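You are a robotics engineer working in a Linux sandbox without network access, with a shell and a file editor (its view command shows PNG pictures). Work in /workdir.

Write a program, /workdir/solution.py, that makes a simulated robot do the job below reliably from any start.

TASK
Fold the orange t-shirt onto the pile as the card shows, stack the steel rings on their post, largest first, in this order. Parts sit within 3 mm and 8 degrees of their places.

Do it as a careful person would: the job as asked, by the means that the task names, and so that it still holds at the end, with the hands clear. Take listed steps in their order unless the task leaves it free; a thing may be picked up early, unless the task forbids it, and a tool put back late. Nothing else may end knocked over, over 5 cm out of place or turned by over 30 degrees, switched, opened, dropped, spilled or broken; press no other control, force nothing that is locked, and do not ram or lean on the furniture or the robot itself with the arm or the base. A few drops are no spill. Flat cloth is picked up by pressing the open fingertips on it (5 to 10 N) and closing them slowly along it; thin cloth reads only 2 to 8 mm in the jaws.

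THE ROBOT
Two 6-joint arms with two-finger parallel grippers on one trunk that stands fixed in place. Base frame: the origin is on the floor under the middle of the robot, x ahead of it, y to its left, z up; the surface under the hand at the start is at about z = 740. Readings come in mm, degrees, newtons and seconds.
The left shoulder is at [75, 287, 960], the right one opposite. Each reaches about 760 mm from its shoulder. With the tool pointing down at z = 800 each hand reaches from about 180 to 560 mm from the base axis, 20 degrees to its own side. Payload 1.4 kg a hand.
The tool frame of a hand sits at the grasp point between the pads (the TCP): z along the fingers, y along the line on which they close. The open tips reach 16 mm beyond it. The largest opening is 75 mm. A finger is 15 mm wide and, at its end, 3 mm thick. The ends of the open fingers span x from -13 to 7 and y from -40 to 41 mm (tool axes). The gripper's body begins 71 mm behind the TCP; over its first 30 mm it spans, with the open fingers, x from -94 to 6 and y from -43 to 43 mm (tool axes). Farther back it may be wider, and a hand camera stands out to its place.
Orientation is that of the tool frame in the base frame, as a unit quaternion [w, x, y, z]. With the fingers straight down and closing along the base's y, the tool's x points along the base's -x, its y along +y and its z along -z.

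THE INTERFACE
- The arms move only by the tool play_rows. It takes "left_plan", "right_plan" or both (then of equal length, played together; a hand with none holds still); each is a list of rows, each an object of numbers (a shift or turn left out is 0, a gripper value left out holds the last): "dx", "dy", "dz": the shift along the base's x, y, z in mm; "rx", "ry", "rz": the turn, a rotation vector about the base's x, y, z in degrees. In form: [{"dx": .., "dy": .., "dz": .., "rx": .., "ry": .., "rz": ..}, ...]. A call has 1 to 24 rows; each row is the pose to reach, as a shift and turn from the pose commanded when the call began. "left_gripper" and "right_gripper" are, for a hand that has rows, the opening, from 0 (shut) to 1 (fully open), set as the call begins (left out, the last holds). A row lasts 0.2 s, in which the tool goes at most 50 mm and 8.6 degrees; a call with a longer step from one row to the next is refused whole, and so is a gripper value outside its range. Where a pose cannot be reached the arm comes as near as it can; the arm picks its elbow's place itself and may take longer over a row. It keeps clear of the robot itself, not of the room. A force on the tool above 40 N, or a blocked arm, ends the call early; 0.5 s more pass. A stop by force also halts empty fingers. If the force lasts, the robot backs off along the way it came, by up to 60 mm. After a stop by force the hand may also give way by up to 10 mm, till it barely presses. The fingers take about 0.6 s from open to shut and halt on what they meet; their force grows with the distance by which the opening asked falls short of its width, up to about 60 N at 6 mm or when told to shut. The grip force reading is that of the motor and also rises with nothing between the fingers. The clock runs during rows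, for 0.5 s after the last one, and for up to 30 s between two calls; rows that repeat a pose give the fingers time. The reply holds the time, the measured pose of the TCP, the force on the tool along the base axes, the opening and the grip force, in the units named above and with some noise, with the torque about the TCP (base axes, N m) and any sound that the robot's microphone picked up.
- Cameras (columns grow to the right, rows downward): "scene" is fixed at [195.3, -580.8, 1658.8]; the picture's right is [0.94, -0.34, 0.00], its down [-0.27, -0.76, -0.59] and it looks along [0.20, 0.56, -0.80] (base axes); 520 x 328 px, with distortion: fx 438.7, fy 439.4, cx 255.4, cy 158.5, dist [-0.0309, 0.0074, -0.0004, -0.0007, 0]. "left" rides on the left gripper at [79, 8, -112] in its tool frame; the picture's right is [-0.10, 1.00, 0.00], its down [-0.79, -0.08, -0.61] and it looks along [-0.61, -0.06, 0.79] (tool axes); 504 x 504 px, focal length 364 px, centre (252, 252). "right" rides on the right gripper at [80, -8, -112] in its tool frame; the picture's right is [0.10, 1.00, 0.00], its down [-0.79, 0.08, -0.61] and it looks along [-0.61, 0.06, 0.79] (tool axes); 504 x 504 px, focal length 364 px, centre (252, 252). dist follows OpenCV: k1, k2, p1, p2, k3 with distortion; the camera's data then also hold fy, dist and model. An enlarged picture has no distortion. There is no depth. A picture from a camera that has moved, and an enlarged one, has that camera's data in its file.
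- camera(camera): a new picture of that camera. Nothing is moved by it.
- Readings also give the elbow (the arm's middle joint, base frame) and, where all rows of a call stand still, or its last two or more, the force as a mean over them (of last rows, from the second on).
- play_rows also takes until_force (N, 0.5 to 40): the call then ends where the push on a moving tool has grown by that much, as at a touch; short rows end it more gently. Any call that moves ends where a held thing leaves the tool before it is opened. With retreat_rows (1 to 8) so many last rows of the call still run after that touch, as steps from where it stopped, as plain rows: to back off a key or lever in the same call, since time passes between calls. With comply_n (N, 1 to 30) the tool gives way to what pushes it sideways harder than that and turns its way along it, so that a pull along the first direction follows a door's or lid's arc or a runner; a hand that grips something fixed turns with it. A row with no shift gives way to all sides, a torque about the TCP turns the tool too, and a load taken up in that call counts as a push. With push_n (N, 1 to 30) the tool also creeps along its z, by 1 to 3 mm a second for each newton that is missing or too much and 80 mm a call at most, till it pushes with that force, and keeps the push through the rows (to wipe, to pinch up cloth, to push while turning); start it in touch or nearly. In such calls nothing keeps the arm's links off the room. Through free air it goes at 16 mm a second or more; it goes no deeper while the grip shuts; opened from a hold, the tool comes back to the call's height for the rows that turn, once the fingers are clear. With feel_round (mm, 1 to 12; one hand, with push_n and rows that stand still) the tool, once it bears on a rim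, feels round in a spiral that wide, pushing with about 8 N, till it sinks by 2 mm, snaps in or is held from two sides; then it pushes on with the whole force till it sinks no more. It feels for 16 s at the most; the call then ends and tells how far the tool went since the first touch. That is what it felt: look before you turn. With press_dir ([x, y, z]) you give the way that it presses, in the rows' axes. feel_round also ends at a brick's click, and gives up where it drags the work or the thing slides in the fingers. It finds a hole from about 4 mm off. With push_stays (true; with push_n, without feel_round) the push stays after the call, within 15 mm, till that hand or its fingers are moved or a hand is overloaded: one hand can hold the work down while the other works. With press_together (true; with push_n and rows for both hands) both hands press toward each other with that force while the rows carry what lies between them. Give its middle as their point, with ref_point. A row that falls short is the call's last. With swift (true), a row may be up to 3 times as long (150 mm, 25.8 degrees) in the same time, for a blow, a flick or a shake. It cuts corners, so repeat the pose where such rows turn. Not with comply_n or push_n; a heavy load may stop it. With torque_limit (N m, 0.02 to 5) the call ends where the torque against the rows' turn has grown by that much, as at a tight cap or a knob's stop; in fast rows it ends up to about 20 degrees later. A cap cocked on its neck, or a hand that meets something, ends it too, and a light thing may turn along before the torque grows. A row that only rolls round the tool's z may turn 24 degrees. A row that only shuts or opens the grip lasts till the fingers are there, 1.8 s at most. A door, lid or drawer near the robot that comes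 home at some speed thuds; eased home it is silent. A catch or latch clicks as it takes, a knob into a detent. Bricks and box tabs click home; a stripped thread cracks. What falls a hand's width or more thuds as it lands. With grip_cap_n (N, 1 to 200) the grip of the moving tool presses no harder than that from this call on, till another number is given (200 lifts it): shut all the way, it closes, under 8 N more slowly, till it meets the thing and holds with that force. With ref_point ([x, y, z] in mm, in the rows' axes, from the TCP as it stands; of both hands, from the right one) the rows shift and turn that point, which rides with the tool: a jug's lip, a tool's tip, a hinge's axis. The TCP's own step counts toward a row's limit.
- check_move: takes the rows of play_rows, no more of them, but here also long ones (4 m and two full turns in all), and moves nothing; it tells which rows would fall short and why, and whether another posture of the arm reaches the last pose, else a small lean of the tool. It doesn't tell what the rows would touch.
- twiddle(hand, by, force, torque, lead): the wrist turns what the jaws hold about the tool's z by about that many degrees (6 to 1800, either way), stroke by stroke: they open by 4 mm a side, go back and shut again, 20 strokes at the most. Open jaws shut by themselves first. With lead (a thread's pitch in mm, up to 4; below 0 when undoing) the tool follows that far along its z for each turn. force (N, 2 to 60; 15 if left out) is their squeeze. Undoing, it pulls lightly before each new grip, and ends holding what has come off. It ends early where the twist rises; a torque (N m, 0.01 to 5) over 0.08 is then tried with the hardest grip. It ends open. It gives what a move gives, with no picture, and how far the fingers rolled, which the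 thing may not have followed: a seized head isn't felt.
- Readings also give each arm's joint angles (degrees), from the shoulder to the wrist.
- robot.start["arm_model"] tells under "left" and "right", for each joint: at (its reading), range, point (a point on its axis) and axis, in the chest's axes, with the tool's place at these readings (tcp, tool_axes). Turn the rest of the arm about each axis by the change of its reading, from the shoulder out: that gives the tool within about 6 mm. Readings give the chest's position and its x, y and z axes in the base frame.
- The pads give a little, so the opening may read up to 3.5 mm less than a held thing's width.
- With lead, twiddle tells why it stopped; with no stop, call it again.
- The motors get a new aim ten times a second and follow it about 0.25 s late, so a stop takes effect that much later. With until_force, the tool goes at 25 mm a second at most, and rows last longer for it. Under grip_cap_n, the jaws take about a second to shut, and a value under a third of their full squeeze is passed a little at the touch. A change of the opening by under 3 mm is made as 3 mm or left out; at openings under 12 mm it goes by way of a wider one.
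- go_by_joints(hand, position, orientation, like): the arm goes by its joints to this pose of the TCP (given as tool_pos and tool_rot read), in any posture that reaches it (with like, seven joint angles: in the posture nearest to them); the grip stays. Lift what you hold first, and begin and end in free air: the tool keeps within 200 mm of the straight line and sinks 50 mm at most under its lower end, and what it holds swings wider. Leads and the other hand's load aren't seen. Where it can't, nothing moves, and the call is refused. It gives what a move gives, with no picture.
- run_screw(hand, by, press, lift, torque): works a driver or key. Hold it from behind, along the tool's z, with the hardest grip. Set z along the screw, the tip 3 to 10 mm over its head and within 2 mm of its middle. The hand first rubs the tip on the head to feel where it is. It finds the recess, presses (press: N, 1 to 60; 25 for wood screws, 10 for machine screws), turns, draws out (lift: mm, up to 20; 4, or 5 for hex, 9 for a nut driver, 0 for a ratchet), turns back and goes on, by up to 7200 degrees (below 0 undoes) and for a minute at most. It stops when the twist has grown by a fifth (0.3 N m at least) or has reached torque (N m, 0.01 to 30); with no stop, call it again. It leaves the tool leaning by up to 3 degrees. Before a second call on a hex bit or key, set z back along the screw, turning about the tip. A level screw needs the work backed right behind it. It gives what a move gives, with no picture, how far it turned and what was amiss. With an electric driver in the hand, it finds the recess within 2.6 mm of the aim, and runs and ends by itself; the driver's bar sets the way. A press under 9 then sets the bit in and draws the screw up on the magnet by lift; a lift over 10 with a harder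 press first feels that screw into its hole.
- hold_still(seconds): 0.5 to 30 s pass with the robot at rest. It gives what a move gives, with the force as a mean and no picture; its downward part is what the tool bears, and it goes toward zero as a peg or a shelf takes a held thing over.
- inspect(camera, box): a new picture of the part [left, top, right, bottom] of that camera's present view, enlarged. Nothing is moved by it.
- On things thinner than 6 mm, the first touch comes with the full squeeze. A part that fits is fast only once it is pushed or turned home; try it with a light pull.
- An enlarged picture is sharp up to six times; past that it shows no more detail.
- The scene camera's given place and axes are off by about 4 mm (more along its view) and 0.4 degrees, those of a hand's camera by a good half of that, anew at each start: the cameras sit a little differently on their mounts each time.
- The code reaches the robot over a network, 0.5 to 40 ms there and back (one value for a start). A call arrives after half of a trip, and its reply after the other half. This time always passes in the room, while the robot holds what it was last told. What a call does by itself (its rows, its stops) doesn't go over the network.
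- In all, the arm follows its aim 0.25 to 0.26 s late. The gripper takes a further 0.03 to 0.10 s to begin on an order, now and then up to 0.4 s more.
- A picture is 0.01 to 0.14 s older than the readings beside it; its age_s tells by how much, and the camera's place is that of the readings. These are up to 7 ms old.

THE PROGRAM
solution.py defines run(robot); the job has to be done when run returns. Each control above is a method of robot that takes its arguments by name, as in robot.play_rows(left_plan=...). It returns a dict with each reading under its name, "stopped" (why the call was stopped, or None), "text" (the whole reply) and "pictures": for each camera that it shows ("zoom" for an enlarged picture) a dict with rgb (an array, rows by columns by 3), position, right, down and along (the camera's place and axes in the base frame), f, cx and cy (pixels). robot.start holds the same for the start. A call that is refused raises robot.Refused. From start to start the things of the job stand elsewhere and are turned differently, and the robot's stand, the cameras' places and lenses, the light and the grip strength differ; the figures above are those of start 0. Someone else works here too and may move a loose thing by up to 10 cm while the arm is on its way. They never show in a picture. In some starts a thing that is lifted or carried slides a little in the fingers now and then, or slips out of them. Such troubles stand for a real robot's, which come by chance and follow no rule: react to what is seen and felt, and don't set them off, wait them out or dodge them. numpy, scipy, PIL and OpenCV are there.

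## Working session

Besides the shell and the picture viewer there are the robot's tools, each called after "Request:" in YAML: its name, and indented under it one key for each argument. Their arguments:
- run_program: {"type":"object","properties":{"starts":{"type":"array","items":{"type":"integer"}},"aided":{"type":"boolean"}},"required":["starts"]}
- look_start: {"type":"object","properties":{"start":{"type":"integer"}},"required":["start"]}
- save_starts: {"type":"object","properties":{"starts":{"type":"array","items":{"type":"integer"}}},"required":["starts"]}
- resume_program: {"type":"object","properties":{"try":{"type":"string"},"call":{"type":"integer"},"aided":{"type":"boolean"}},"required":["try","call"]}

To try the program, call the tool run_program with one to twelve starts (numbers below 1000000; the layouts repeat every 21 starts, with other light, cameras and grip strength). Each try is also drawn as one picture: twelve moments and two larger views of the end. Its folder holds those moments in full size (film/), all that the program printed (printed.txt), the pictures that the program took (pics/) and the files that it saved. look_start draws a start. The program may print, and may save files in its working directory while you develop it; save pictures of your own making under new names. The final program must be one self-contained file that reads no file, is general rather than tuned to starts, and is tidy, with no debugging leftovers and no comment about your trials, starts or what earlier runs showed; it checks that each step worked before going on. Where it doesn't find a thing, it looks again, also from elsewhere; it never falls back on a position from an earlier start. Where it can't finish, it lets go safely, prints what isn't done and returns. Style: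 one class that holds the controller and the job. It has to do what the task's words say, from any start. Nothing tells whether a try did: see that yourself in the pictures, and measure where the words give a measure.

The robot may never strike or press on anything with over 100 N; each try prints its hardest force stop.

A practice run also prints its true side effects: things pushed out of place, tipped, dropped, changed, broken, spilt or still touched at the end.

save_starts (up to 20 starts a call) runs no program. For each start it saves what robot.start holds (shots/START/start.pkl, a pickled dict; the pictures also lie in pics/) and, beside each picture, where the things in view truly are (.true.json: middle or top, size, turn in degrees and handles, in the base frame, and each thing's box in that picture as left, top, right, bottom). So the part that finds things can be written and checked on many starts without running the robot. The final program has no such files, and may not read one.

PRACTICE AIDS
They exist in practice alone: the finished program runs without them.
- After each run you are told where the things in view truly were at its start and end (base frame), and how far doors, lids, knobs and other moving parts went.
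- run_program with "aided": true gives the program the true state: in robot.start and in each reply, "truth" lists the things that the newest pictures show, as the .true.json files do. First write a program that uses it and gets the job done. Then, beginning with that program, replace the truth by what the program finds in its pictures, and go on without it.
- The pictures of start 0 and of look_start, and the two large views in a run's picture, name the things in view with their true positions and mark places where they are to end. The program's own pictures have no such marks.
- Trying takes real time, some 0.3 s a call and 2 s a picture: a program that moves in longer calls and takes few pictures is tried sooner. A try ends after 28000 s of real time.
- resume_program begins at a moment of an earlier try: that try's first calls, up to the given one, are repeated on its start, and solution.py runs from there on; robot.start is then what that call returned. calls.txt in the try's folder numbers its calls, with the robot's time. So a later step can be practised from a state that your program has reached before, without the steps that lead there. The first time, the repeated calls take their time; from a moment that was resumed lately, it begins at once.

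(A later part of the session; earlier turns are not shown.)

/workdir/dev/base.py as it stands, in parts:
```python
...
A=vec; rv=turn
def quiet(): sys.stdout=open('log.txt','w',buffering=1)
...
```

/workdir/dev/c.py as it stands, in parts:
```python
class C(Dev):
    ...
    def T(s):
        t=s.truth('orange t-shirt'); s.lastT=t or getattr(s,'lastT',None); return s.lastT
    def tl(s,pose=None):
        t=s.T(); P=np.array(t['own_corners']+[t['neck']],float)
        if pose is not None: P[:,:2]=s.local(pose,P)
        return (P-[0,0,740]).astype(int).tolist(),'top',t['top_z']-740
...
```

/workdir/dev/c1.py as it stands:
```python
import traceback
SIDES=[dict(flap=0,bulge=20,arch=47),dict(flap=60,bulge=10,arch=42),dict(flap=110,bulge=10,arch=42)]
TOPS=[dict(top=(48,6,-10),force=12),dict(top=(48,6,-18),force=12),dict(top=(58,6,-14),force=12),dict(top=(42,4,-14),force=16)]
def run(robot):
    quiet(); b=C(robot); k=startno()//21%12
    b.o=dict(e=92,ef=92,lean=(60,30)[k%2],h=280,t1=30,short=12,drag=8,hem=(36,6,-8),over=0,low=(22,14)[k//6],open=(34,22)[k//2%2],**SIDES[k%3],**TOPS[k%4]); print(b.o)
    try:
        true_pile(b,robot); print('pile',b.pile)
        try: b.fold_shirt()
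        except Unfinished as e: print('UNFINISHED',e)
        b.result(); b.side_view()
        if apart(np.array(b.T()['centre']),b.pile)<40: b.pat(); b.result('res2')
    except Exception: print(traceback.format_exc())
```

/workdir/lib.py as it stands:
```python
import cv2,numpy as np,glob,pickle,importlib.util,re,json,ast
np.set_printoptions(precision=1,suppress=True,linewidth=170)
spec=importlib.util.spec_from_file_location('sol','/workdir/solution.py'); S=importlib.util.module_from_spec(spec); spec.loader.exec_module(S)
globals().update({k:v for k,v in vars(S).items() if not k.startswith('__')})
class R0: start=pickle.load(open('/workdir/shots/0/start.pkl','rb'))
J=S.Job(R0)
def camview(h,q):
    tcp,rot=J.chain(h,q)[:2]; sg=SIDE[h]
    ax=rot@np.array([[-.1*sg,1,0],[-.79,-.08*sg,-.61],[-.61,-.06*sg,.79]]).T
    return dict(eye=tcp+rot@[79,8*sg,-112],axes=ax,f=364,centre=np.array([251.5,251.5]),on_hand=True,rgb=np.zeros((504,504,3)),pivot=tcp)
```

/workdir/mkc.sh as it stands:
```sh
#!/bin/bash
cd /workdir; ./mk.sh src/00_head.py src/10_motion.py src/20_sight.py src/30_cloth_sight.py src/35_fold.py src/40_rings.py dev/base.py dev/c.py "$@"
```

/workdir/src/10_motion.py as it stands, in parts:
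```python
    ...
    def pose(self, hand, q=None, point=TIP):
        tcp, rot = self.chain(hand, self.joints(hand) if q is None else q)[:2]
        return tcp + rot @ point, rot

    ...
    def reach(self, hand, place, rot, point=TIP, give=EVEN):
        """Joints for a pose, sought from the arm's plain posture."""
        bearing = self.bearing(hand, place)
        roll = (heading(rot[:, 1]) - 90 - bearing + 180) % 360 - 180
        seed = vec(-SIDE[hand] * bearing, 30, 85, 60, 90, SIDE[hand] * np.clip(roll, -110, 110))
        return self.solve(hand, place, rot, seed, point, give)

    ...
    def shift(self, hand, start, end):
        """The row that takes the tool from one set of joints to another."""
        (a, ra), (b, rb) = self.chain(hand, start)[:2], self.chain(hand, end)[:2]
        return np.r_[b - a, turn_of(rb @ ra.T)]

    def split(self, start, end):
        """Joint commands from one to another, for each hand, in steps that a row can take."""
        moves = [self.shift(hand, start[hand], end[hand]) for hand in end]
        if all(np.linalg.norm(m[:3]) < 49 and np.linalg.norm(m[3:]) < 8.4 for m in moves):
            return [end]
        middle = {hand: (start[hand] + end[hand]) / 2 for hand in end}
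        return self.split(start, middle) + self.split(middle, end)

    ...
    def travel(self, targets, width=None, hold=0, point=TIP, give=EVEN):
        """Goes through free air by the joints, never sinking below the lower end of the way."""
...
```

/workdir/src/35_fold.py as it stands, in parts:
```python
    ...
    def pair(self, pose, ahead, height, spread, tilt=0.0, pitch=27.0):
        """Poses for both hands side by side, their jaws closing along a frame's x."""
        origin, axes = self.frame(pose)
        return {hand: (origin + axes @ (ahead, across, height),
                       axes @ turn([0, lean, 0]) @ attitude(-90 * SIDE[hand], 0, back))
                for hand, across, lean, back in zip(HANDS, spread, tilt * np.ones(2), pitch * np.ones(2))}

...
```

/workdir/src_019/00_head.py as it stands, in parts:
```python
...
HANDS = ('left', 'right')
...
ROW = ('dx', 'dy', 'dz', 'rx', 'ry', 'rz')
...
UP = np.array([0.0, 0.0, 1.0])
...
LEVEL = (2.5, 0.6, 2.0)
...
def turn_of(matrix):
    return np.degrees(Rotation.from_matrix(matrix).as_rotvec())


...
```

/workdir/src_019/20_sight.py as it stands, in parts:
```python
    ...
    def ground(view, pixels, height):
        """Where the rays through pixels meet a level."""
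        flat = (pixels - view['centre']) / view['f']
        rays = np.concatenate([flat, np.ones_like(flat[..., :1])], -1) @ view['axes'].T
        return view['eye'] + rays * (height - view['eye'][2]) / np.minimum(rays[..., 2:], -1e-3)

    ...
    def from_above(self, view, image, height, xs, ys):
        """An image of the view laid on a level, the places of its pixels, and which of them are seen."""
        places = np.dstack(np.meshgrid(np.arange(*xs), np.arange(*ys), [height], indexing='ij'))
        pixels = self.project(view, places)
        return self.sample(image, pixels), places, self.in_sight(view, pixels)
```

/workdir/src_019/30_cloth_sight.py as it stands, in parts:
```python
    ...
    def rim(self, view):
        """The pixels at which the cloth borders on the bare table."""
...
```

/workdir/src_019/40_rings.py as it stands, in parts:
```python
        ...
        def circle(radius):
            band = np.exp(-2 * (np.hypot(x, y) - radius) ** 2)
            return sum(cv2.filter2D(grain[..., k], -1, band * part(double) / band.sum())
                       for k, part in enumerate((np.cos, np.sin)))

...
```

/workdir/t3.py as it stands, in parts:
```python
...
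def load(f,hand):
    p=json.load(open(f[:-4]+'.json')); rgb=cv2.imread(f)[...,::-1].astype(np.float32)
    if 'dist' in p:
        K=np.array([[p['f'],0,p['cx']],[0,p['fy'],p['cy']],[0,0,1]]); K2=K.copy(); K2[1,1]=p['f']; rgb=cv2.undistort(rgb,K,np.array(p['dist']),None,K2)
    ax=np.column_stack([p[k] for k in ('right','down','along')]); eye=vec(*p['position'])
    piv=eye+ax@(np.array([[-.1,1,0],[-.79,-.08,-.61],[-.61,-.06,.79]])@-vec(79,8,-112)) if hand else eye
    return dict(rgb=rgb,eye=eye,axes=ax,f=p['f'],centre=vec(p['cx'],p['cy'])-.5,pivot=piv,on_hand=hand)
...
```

View /workdir/pics/m.png

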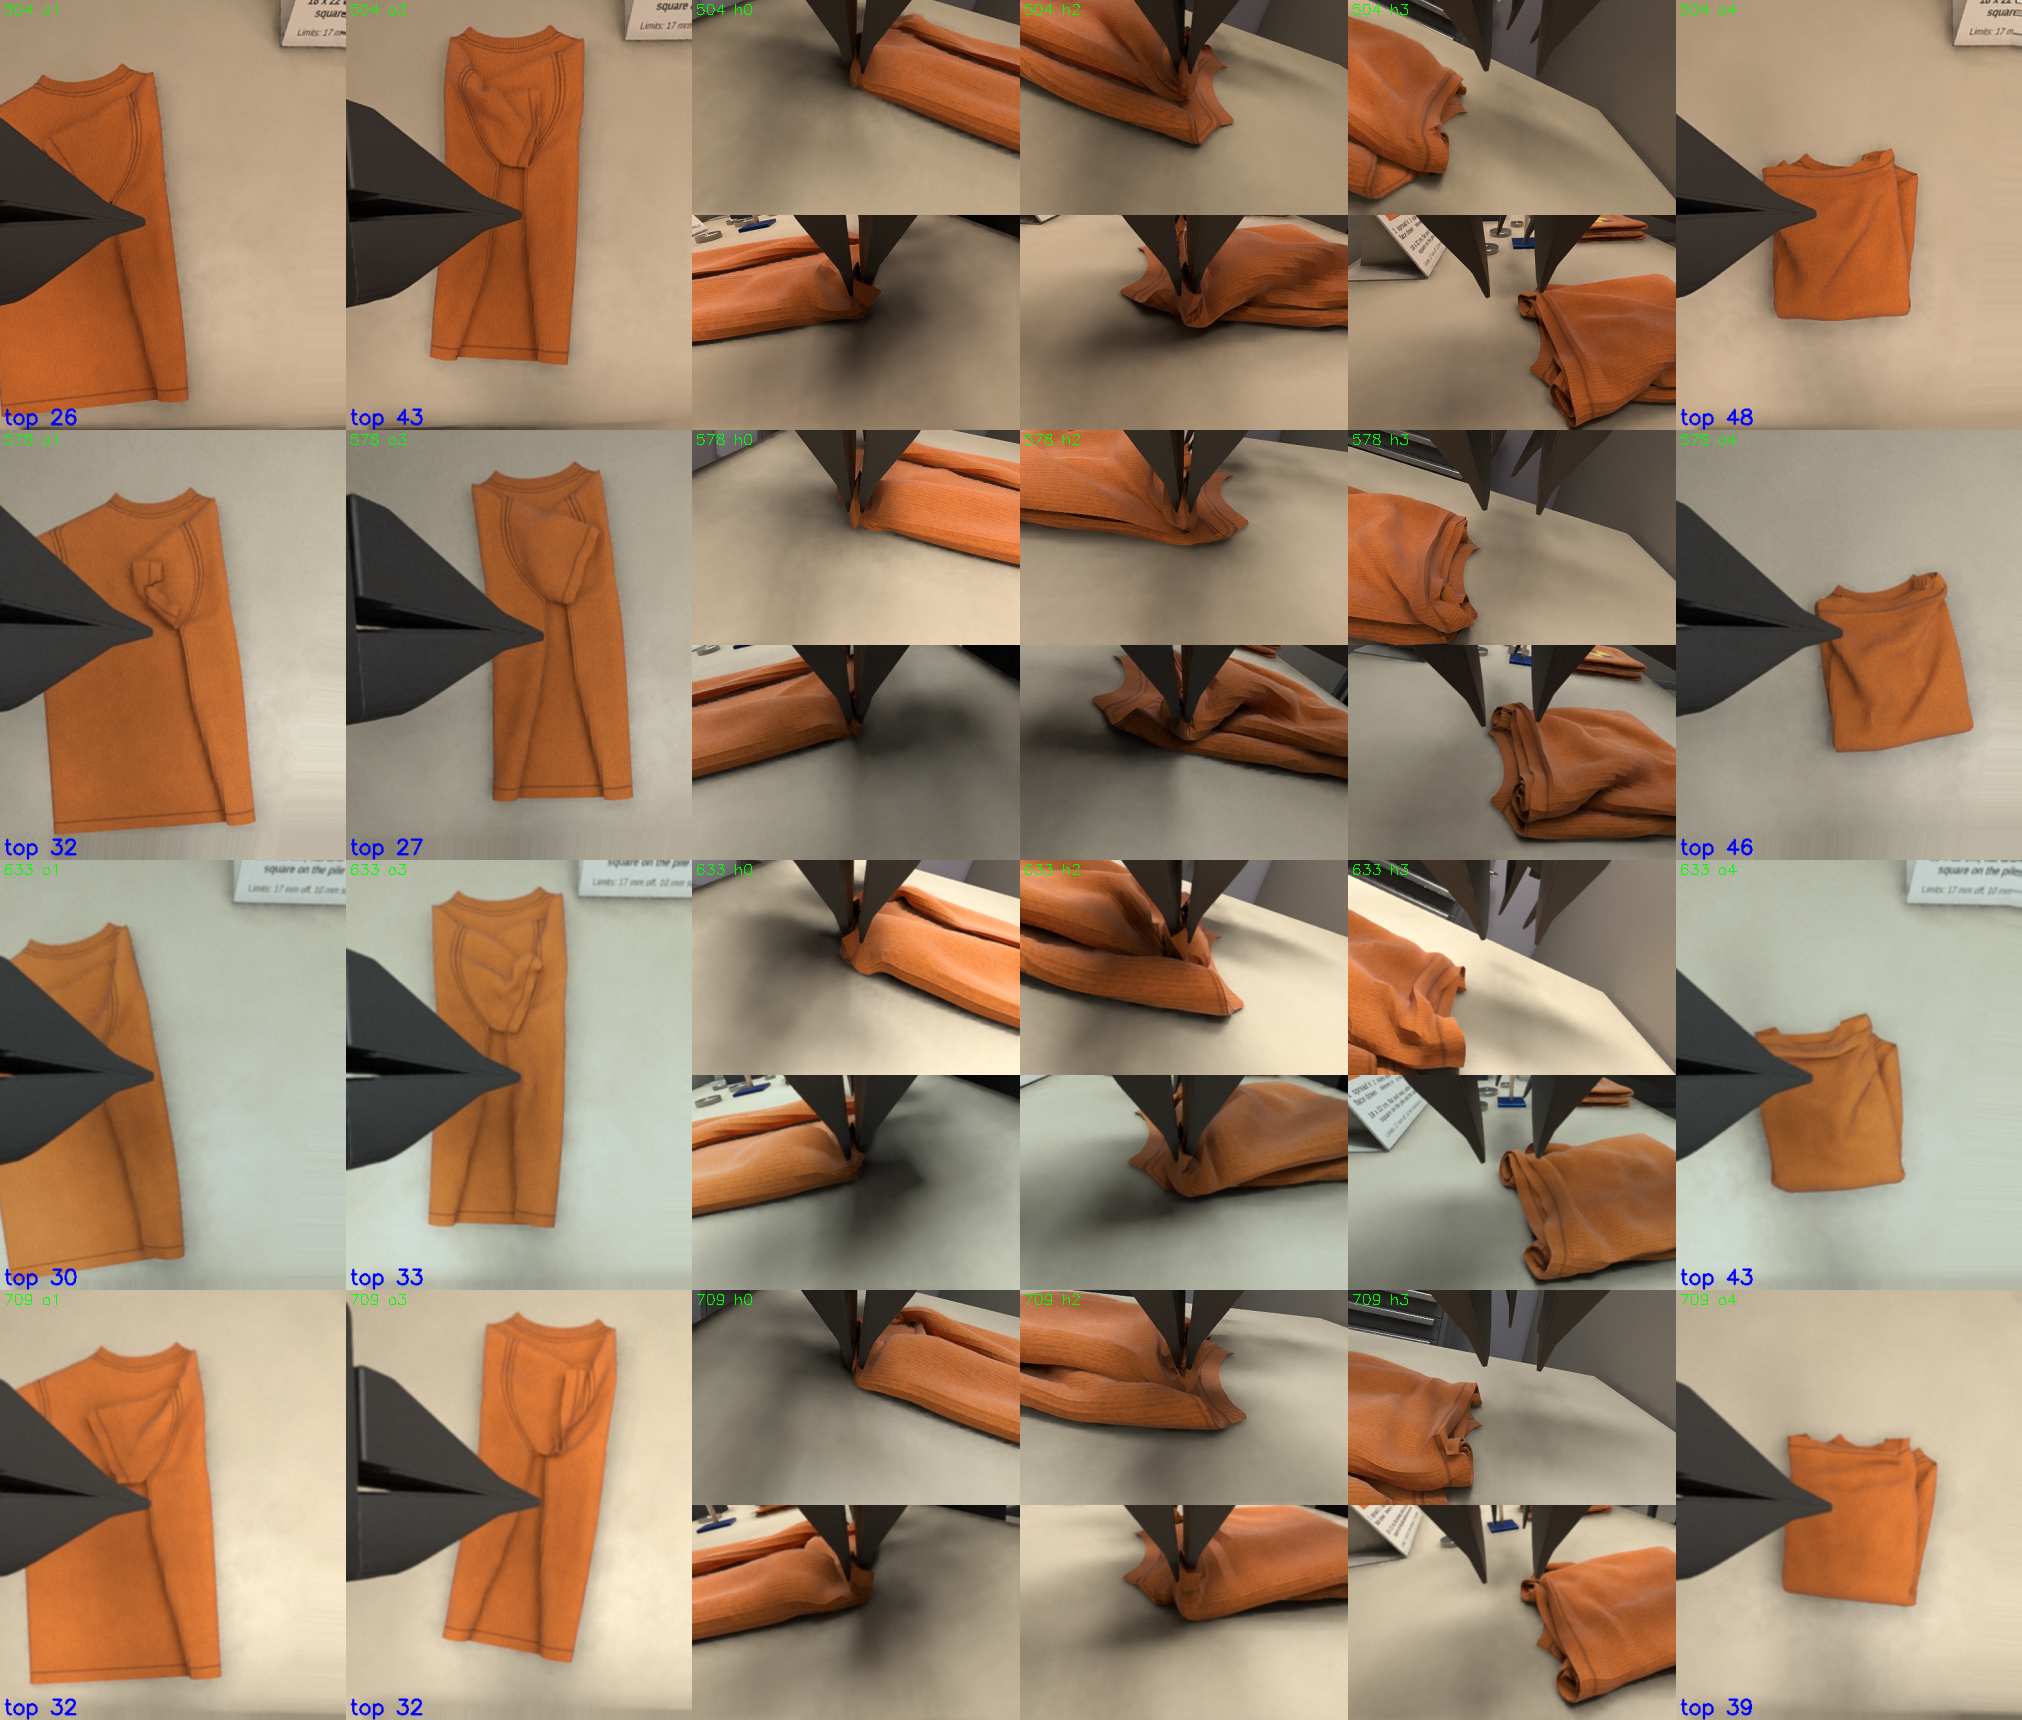

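```bash
cd /workdir; cat > dev/p1.py <<'E'
def run(robot):
    quiet(); b=C(robot); b.bend=52
    b.travel(b.pair(A(340,215,0),0,160,A(64,-64),-35),60)
    def chk(T):
        plans={}
        for h,(p,r) in T.items():
            rows=[]
            for up in (70,0):
                q=b.reach(h,p+up*UP,r,give=LEVEL); rows.append(dict(zip(ROW,map(float,b.shift(h,b.sent[h],q)))))
            plans[h+'_plan']=rows; at,now=b.pose(h,q); print('   ',h,q.round(),'miss',round(np.linalg.norm(at-p)),turn_of(r.T@now).round(),end='')
        try: print('\n   ',robot.check_move(**plans)['text'][:330].replace('\n',' '))
        except Exception as e: print(e)
    for tilt in (-35,-45,-55):
        for y in (215,165):
            for x in (270,300,330):
                print(tilt,x,y); chk(b.pair(A(x,y,0),0,12,A(64,-64),tilt))
    for tilt in (-20,-30):
        for y in (250,150):
            for x in (225,250):
                print('hem',tilt,x,y); chk(b.pair(A(x,y,0),0,8,A(66,-66),tilt))
    for tilt in (-25,-45):
        for y in (-92,-177,-255):
            for z in (270,200):
                print('pile',tilt,y,z); chk(b.pair(A(170,y,0),0,z,A(64,-64),tilt,A(np.interp(y,(-230,-130),(42,30)),27)))
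E
./mkc.sh dev/p1.py
```

```text
(no output)
```

Request:
run_program:
  starts: [0]
  aided: true

```text
start 0: the program ran to its end; ended at 8 s after 39 calls; force stops 0; side effects: none; picture: runs/021_start0/film.png
truly, at the start (base frame, mm): orange t-shirt middle [415.0, 296.0, 742.0], its own corners (two of the hem, then the upper outer ends) [[185.0, 127.0, 742.0], [182.0, 460.0, 742.0], [527.0, 550.0, 743.0], [533.0, 45.0, 743.0]], the middle of its top edge [618.0, 298.0, 742.0], 100% lying open; large ballast ring middle [538.0, -168.0, 746.0], turned -92.0 degrees; medium ballast ring middle [569.0, -41.0, 746.0], turned -77.0 degrees; small ballast ring middle [487.0, -257.0, 746.0], turned 135.0 degrees; tiny ballast ring middle [605.0, -239.0, 746.0], turned 64.0 degrees; brown carton left bottom flap middle [250.0, -560.0, 748.0], turned to 0.0 degrees (shut 90.0, open 0.0); probe box middle [230.0, -360.0, 755.0], turned -87.0 degrees; brown carton left wall middle [335.0, -560.0, 748.0], turned to 2.0 degrees (shut 90.0, open 0.0); gauge block box middle [320.0, -360.0, 754.0], turned -94.0 degrees; brown carton front bottom flap middle [246.0, -595.0, 742.0], turned to 0.0 degrees (shut 90.0, open 0.0); brown carton middle [335.0, -595.0, 742.0], turned -90.0 degrees; load cell box middle [410.0, -360.0, 760.0], turned -85.0 degrees; brown carton left top flap middle [420.0, -560.0, 748.0], turned to 0.0 degrees (shut 90.0, open 0.0); brown carton front top flap middle [424.0, -595.0, 742.0], turned to 0.0 degrees (shut 90.0, open 0.0); brown carton back bottom flap middle [246.0, -745.0, 751.0], turned to 0.0 degrees (shut 90.0, open 0.0); folded orange t-shirt middle [288.0, -175.0, 771.0], turned -87.0 degrees
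truly, at the end (base frame, mm): orange t-shirt middle [415.0, 296.0, 742.0], its own corners (two of the hem, then the upper outer ends) [[185.0, 127.0, 742.0], [182.0, 460.0, 742.0], [527.0, 550.0, 743.0], [533.0, 45.0, 743.0]], the middle of its top edge [618.0, 298.0, 742.0], 100% lying open; large ballast ring middle [538.0, -168.0, 746.0], turned -92.0 degrees; medium ballast ring middle [569.0, -41.0, 746.0], turned -77.0 degrees; small ballast ring middle [487.0, -257.0, 746.0], turned 135.0 degrees; tiny ballast ring middle [605.0, -239.0, 746.0], turned 64.0 degrees; folded orange t-shirt middle [288.0, -175.0, 771.0], turned -87.0 degrees; folded orange t-shirt middle [299.0, -170.0, 750.0], turned -90.0 degrees
truly, parts that move: brown carton left bottom flap turns from 90 (shut) to 0 (open) degrees: 0 at the start, 0 to 0 on the way, 0 at the end; brown carton left wall turns from 90 (shut) to 0 (open) degrees: 2 at the start, 2 to 2 on the way, 2 at the end; brown carton front bottom flap turns from 90 (shut) to 0 (open) degrees: 0 at the start, 0 to 0 on the way, 0 at the end; brown carton left top flap turns from 90 (shut) to 0 (open) degrees: 0 at the start, 0 to 0 on the way, 0 at the end; brown carton front top flap turns from 90 (shut) to 0 (open) degrees: 0 at the start, 0 to 0 on the way, 0 at the end; brown carton back bottom flap turns from 90 (shut) to 0 (open) degrees: 0 at the start, 0 to 0 on the way, 0 at the end
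```

```bash
cd /workdir; cat runs/021_start0/log.txt | cut -c1-300
```

```text
-35 270 215
    left [ -22.    9.  172.  -15.   47. -115.] miss 0 [ 4. -8. -4.]    right [ 75.  45. 107. -10. 112. -31.] miss 0 [-0.  0.  0.]
    left hand would fall short: row 2 (row 2: the arm would meet the robot's body; short by 44.0 mm and 5.0 degrees; another posture of the arm reaches the last pose) right hand would fall short: row 2 (row 2: the arm would meet the robot's body; short by 51.0 mm and 0.0 degrees; no clear posture re
-35 300 215
    left [ -17.   15.  172.  -30.   49. -109.] miss 0 [ 0. -6. -0.]    right [ 71.  46. 105. -10. 110. -34.] miss 0 [-0.  0.  0.]
    every row is in reach
-35 330 215
    left [ -9.  16. 169. -37.  58. -98.] miss 0 [-0.  0. -0.]    right [ 68.  48. 102. -10. 107. -37.] miss 0 [-0.  0.  0.]
    every row is in reach
-35 270 165
    left [ 44.  11. 172. -30. 111. -51.] miss 0 [ 1. 25. -1.]    right [ 73.  38. 122. -18. 111. -33.] miss 0 [-0.  0.  0.]
    left hand would fall short: row 2 (row 2: the arm would meet the other arm; short by 12.0 mm and 2.0 degrees; no clear posture reaches the last pose from here; it does with the tool turned by [12.0, 0.0, 8.0] degrees about the base axes) right hand would fall short: row 2 (row 2: the arm would m
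-35 300 165
    left [ 30.  12. 172. -38.  97. -64.] miss 0 [ 1. 17. -1.]    right [ 69.  40. 119. -18. 108. -36.] miss 0 [-0.  0.  0.]
    every row is in reach
-35 330 165
    left [  8.  19. 171. -48.  68. -83.] miss 0 [-0.  0. -0.]    right [ 65.  41. 116. -18. 106. -40.] miss 0 [-0.  0.  0.]
    every row is in reach
-45 270 215
    left [ -24.   11.  172.  -16.   45. -115.] miss 1 [ 12.  -9. -11.]    right [ 79.  47. 110. -20. 122. -35.] miss 0 [-0.  0.  0.]
    left hand would fall short: row 2 (row 2: the arm would meet the robot's body; short by 50.0 mm and 6.0 degrees; another posture of the arm reaches the last pose) right hand would fall short: row 1, 2 (row 1: the arm would meet the robot's body; short by 6.0 mm and 1.0 degrees; no clear posture 
-45 300 215
    left [ -23.   22.  172.  -35.   40. -115.] miss 1 [  4. -10.  -5.]    right [ 75.  48. 108. -21. 119. -39.] miss 0 [-0.  0.  0.]
    right hand would fall short: row 2 (row 2: the arm would meet the robot's body; short by 10.0 mm and 0.0 degrees; no clear posture reaches the last pose from here; it does with the tool turned by [-11.0, 9.0, -4.0] degrees about the base axes)
-45 330 215
    left [ -18.   31.  172.  -55.   44. -109.] miss 0 [ 0. -7.  0.]    right [ 71.  50. 106. -21. 116. -42.] miss 0 [-0.  0.  0.]
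    every row is in reach
-45 270 165
    left [ 56.  25. 172. -43. 128. -42.] miss 0 [ 0. 31. -0.]    right [ 77.  42. 124. -29. 121. -37.] miss 0 [-0.  0.  0.]
    left hand would fall short: row 1, 2 (row 1: the arm would meet the other arm; short by 15.0 mm and 3.0 degrees; no clear posture reaches the last pose from here; it does with the tool turned by [7.0, 11.0, 8.0] degrees about the base axes) right hand would fall short: row 1, 2 (row 1: the arm w
-45 300 165
    left [ 45.  27. 172. -54. 119. -54.] miss 0 [ 1. 27. -1.]    right [ 72.  43. 122. -30. 118. -40.] miss 0 [-0.  0.  0.]
    left hand would fall short: row 2 (row 2: the arm would meet the other arm; short by 50.0 mm and 4.0 degrees; no clear posture reaches the last pose from here; it does with the tool turned by [-15.0, 21.0, -15.0] degrees about the base axes) right hand would fall short: row 2 (row 2: the arm wou
-45 330 165
    left [ 32.  29. 172. -64. 105. -66.] miss 0 [ 1. 20. -1.]    right [ 68.  44. 120. -30. 115. -44.] miss 0 [-0.  0.  0.]
    every row is in reach
-55 270 215
    left [ -25.   13.  172.  -17.   42. -115.] miss 2 [ 18.  -9. -18.]    right [ 81.  52. 112. -31. 131. -41.] miss 0 [-0.  0.  0.]
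    left hand would fall short: row 2 (row 2: the arm would meet the robot's body; short by 49.0 mm and 7.0 degrees; another posture of the arm reaches the last pose) right hand would fall short: row 1, 2 (row 1: the arm would meet the robot's body; short by 19.0 mm and 4.0 degrees; no clear posture
-55 300 215
    left [ -28.   30.  172.  -42.   34. -115.] miss 1 [  8. -13. -14.]    right [ 77.  53. 110. -33. 128. -45.] miss 0 [-0.  0.  0.]
    left hand would fall short: row 2 (row 2: the arm would meet the robot's body; short by 8.0 mm and 1.0 degrees; no clear posture reaches the last pose from here; it does with the tool turned by [12.0, 9.0, 1.0] degrees about the base axes) right hand would fall short: row 2 (row 2: the arm would
-55 330 215
    left [ -25.   49.  172.  -77.   33. -115.] miss 0 [ -0. -12.  -1.]    right [ 73.  54. 109. -34. 125. -48.] miss 0 [-0.  0.  0.]
    left hand would fall short: row 2 (row 2: the arm would meet the robot's body; short by 21.0 mm and 1.0 degrees; no clear posture reaches the last pose from here; it does with the tool turned by [12.0, 8.0, 5.0] degrees about the base axes) right hand would fall short: row 2 (row 2: the arm woul
-55 270 165
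    left [ 63.  42. 172. -61. 140. -37.] miss 0 [-0. 32.  0.]    right [ 80.  47. 125. -41. 130. -43.] miss 0 [-0.  0.  0.]
    left hand would fall short: row 1, 2 (row 1: the arm would meet the other arm; short by 38.0 mm and 11.0 degrees; no clear posture reaches the last pose from here) right hand would fall short: row 1, 2 (row 1: the arm would meet the robot's body; short by 22.0 mm and 4.0 degrees; no clear postur
-55 300 165
    left [ 53.  46. 172. -77. 133. -52.] miss 0 [ 0. 30.  0.]    right [ 76.  48. 124. -43. 126. -46.] miss 0 [-0.  0.  0.]
    left hand would fall short: row 1, 2 (row 1: the arm would meet the other arm; short by 20.0 mm and 6.0 degrees; no clear posture reaches the last pose from here) right hand would fall short: row 2 (row 2: the arm would meet the robot's body; short by 45.0 mm and 0.0 degrees; no clear posture re
-55 330 165
    left [ 40.  46. 172. -85. 118. -63.] miss 0 [ 2. 24. -1.]    right [ 71.  49. 122. -44. 123. -50.] miss 0 [-0.  0.  0.]
    left hand would fall short: row 1, 2 (row 1: the arm would meet the other arm; short by 10.0 mm and 3.0 degrees; no clear posture reaches the last pose from here; it does with the tool turned by [-12.0, 21.0, -18.0] degrees about the base axes) right hand would fall short: row 2 (row 2: the arm 
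hem -20 225 250
    left [ -24.   -4.  172.    6.   62. -115.] miss 0 [ 2.  4. -2.]    right [ 77.  47.  95.   6. 101. -21.] miss 0 [-0.  0.  0.]
    left hand would fall short: row 1, 2 (row 1: the arm would meet the robot's body; short by 13.0 mm and 1.0 degrees; no clear posture reaches the last pose from here; it does with the tool turned by [3.0, 28.0, -11.0] degrees about the base axes) right hand would fall short: row 1, 2 (row 1: the 
hem -20 250 250
    left [ -23.    1.  169.    2.   60. -115.] miss 0 [-0.  3. -0.]    right [ 74.  48.  93.   7. 100. -24.] miss 0 [-0.  0.  0.]
    left hand would fall short: row 2 (row 2: the arm would meet the robot's body; short by 36.0 mm and 0.0 degrees; no clear posture reaches the last pose from here; it does with the tool turned by [2.0, 14.0, -6.0] degrees about the base axes) right hand would fall short: row 2 (row 2: the arm wou
hem -20 225 150
    left [ 41.  -2. 172. -11.  94. -51.] miss 0 [ 1. 16. -1.]    right [ 73.  33. 124.  -9.  99. -24.] miss 0 [-0.  0.  0.]
    left hand would fall short: row 1, 2 (row 1: the arm would meet the robot's body; short by 14.0 mm and 2.0 degrees; no clear posture reaches the last pose from here) right hand would fall short: row 1, 2 (row 1: the arm would meet the robot's body; short by 14.0 mm and 1.0 degrees; no clear post
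hem -20 250 150
    left [ 26.  -1. 172. -16.  81. -65.] miss 0 [ 1.  8. -1.]    right [ 69.  34. 122.  -8.  97. -28.] miss 0 [-0.  0.  0.]
    left hand would fall short: row 2 (row 2: the arm would meet the robot's body; short by 34.0 mm and 4.0 degrees; no clear posture reaches the last pose from here; it does with the tool turned by [-9.0, 10.0, -7.0] degrees about the base axes) right hand would fall short: row 2 (row 2: the arm wo
hem -30 225 250
    left [ -27.   -3.  172.    5.   59. -115.] miss 1 [ 9.  3. -9.]    right [ 80.  48.  98.  -0. 111. -24.] miss 0 [-0.  0.  0.]
    left hand would fall short: row 1, 2 (row 1: the arm would meet the robot's body; short by 25.0 mm and 2.0 degrees; no clear posture reaches the last pose from here; it does with the tool turned by [2.0, 27.0, -13.0] degrees about the base axes) right hand would fall short: row 1, 2 (row 1: the 
hem -30 250 250
    left [ -26.    1.  172.   -4.   57. -115.] miss 0 [ 5.  2. -5.]    right [ 77.  49.  97.  -1. 110. -26.] miss 0 [-0.  0.  0.]
    left hand would fall short: row 2 (row 2: the arm would meet the robot's body; short by 70.0 mm and 8.0 degrees; no clear posture reaches the last pose from here; it does with the tool turned by [2.0, 14.0, -6.0] degrees about the base axes) right hand would fall short: row 2 (row 2: the arm wou
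hem -30 225 150
    left [ 57.   7. 172. -18. 113. -37.] miss 0 [ 1. 25. -1.]    right [ 78.  34. 127. -16. 110. -26.] miss 0 [-0.  0.  0.]
    left hand would fall short: row 1, 2 (row 1: the arm would meet the robot's body; short by 26.0 mm and 2.0 degrees; no clear posture reaches the last pose from here) right hand would fall short: row 1, 2 (row 1: the arm would meet the robot's body; short by 27.0 mm and 1.0 degrees; no clear post
hem -30 250 150
    left [ 47.   7. 172. -24. 107. -48.] miss 0 [ 1. 22. -1.]    right [ 74.  35. 126. -17. 107. -29.] miss 0 [-0.  0.  0.]
    left hand would fall short: row 2 (row 2: the arm would meet the robot's body; short by 68.0 mm and 14.0 degrees; no clear posture reaches the last pose from here; it does with the tool turned by [-18.0, 21.0, -12.0] degrees about the base axes) right hand would fall short: row 2 (row 2: the arm
pile -25 -92 270
    left [ 83.  -9. 110.  44. 107. -20.] miss 0 [ 0.  0. -0.]    right [ 71. -47. 129.  64. 102. -29.] miss 0 [-0. -0. -0.]
    every row is in reach
pile -25 -92 200
    left [ 83.  -7. 125.  28. 107. -20.] miss 0 [ 0.  0. -0.]    right [ 71. -52. 146.  51. 102. -29.] miss 0 [-0. -0. -0.]
    every row is in reach
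pile -25 -177 270
    left [ 84.   5.  99.  36. 106. -20.] miss 0 [ 0.  0. -0.]    right [ 21. -60. 129.  79.  73. -70.] miss 0 [0. 0. 0.]
    every row is in reach
pile -25 -177 200
    left [ 84.   7. 113.  20. 106. -20.] miss 0 [ 0.  0. -0.]    right [ 21. -70. 146.  71.  73. -70.] miss 0 [0. 0. 0.]
    right hand would fall short: row 2 (row 2: the arm would meet the robot's body; short by 35.0 mm and 0.0 degrees; no clear posture reaches the last pose from here; it does with the tool turned by [-23.0, 19.0, 0.0] degrees about the base axes)
pile -25 -255 270
    left [ 84.  17.  88.  29. 104. -22.] miss 0 [ 0.  0. -0.]    right [ 15. -61. 128.  85.  92. -77.] miss 3 [ 3. 22. -1.]
    right hand would fall short: row 1 (row 1: joint 4 at its end (1 is at the shoulder); short by 45.0 mm and 2.0 degrees; another posture of the arm reaches the last pose)
pile -25 -255 200
    left [ 84.  19. 101.  14. 104. -22.] miss 0 [ 0.  0. -0.]    right [ -26.  -64.  143.   83.   69. -115.] miss 0 [-0. 15.  1.]
    right hand would fall short: row 2 (row 2: the arm would meet the robot's body; short by 35.0 mm and 4.0 degrees; no clear posture reaches the last pose from here)
pile -45 -92 270
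    left [ 93.  -9. 119.  33. 130. -23.] miss 0 [ 0.  0. -0.]    right [100. -48. 137.  64. 135. -12.] miss 0 [-0. -0. -0.]
    every row is in reach
pile -45 -92 200
    left [ 93.  -5. 132.  16. 130. -23.] miss 0 [ 0.  0. -0.]    right [100. -52. 153.  51. 135. -12.] miss 0 [-0. -0. -0.]
    right hand would fall short: row 2 (row 2: the arm would meet the robot's body; short by 14.0 mm and 0.0 degrees; no clear posture reaches the last pose from here; it does with the tool turned by [-11.0, 9.0, -4.0] degrees about the base axes)
pile -45 -177 270
    left [ 92.   4. 108.  23. 126. -28.] miss 0 [ 0.  0. -0.]    right [ -16.  -78.  136.   85.   50. -104.] miss 0 [ 0. -3. -0.]
    right hand would fall short: row 1, 2 (row 1: joint 4 at its end (1 is at the shoulder); short by 23.0 mm and 1.0 degrees; another posture of the arm reaches the last pose)
pile -45 -177 200
    left [ 92.   9. 120.   7. 126. -28.] miss 0 [ 0.  0. -0.]    right [113. -56. 151.  85. 136.  16.] miss 0 [-1. 10.  1.]
    right hand would fall short: row 1, 2 (row 1: joint 4 at its end (1 is at the shoulder); short by 16.0 mm and 0.0 degrees; no clear posture reaches the last pose from here)
pile -45 -255 270
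    left [ 91.  16.  97.  15. 122. -33.] miss 0 [ 0.  0. -0.]    right [ 51. -83. 134.  85. 111. -54.] miss 0 [ 1. 11. -0.]
    left hand would fall short: row 1, 2 (row 1: the arm would meet the other arm; short by 17.0 mm and 1.0 degrees; no clear posture reaches the last pose from here) right hand would fall short: row 1, 2 (row 1: joint 4 at its end (1 is at the shoulder); short by 74.0 mm and 3.0 degrees; another po
pile -45 -255 200
    left [ 91.  21. 108.  -0. 122. -33.] miss 0 [ 0.  0. -0.]    right [ -39.  -85.  149.   85.   61. -115.] miss 1 [-2. 23.  9.]
    right hand would fall short: row 1, 2 (row 1: joint 4 at its end (1 is at the shoulder); short by 56.0 mm and 1.0 degrees; no clear posture reaches the last pose from here)
```

```bash
cd /workdir; ./mkc.sh dev/c1.py; ls runs/020_start504/*.pkl; cat > v2.py <<'E'
from lib import *
import sys
rows=[]
for s in (504,578,633,709,731):
    d=f'runs/020_start{s}'; ims=[]
    fs=sorted(glob.glob(d+'/v*_h[lr]*.pkl'))[:4]+sorted(glob.glob(d+'/v*_t[lr]*.pkl'))[:2]
    for f in fs:
        v=pickle.load(open(f,'rb')); v['rgb']=v['rgb'].astype(np.float32); h='left' if 'left' in f else 'right'
        p=v['poses'][h][0]; m=(v['poses']['left'][0]+v['poses']['right'][0])/2; xs=(int(m[0])-90,int(m[0])+110); ys=(int(m[1])-150,int(m[1])+150)
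        im,pl,seen=J.from_above(v,v['rgb'],744,xs,ys); im=im.clip(0,255).astype(np.uint8).copy()
        for q in J.ground(v,J.rim(v),744):
            a,b=int(q[0]-xs[0]),int(q[1]-ys[0])
            if 0<=a<200 and 0<=b<300: im[a,b]=(0,255,0)
        for hh in HANDS: q=v['poses'][hh][0]; cv2.circle(im,(int(q[1]-ys[0]),int(q[0]-xs[0])),3,(255,0,0),-1)
        t=[t for t in v['truth'] if t['name']=='orange t-shirt']
        if t:
            for q in t[0]['own_corners'][:2]+[t[0]['neck']]: cv2.circle(im,(int(q[1]-ys[0]),int(q[0]-xs[0])),3,(0,0,255),-1)
        im=im[::-1,::-1].copy(); cv2.putText(im,f'{s} {f.split("_")[-1][:-4]}',(3,14),0,.5,(255,255,0),1); ims.append(im[...,::-1])
    rows.append(np.hstack(ims))
cv2.imwrite('pics/m.png',np.vstack(rows))
E
python3 v2.py
```

```text
runs/020_start504/ck_hem.pkl
runs/020_start504/ck_turn.pkl
runs/020_start504/v001_p0right.pkl
runs/020_start504/v002_p0scene.pkl
runs/020_start504/v003_p0left.pkl
runs/020_start504/v004_p0left.pkl
runs/020_start504/v005_p0left.pkl
runs/020_start504/v006_p0left.pkl
runs/020_start504/v007_p0left.pkl
runs/020_start504/v008_p0left.pkl
runs/020_start504/v009_hleft.pkl
runs/020_start504/v010_hright.pkl
runs/020_start504/v011_hleft.pkl
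runs/020_start504/v012_hright.pkl
runs/020_start504/v013_left.pkl
runs/020_start504/v014_left.pkl
runs/020_start504/v015_tleft.pkl
runs/020_start504/v016_tright.pkl
runs/020_start504/v017_tleft.pkl
runs/020_start504/v018_tright.pkl
runs/020_start504/v019_tscene.pkl
runs/020_start504/v020_resright.pkl
```

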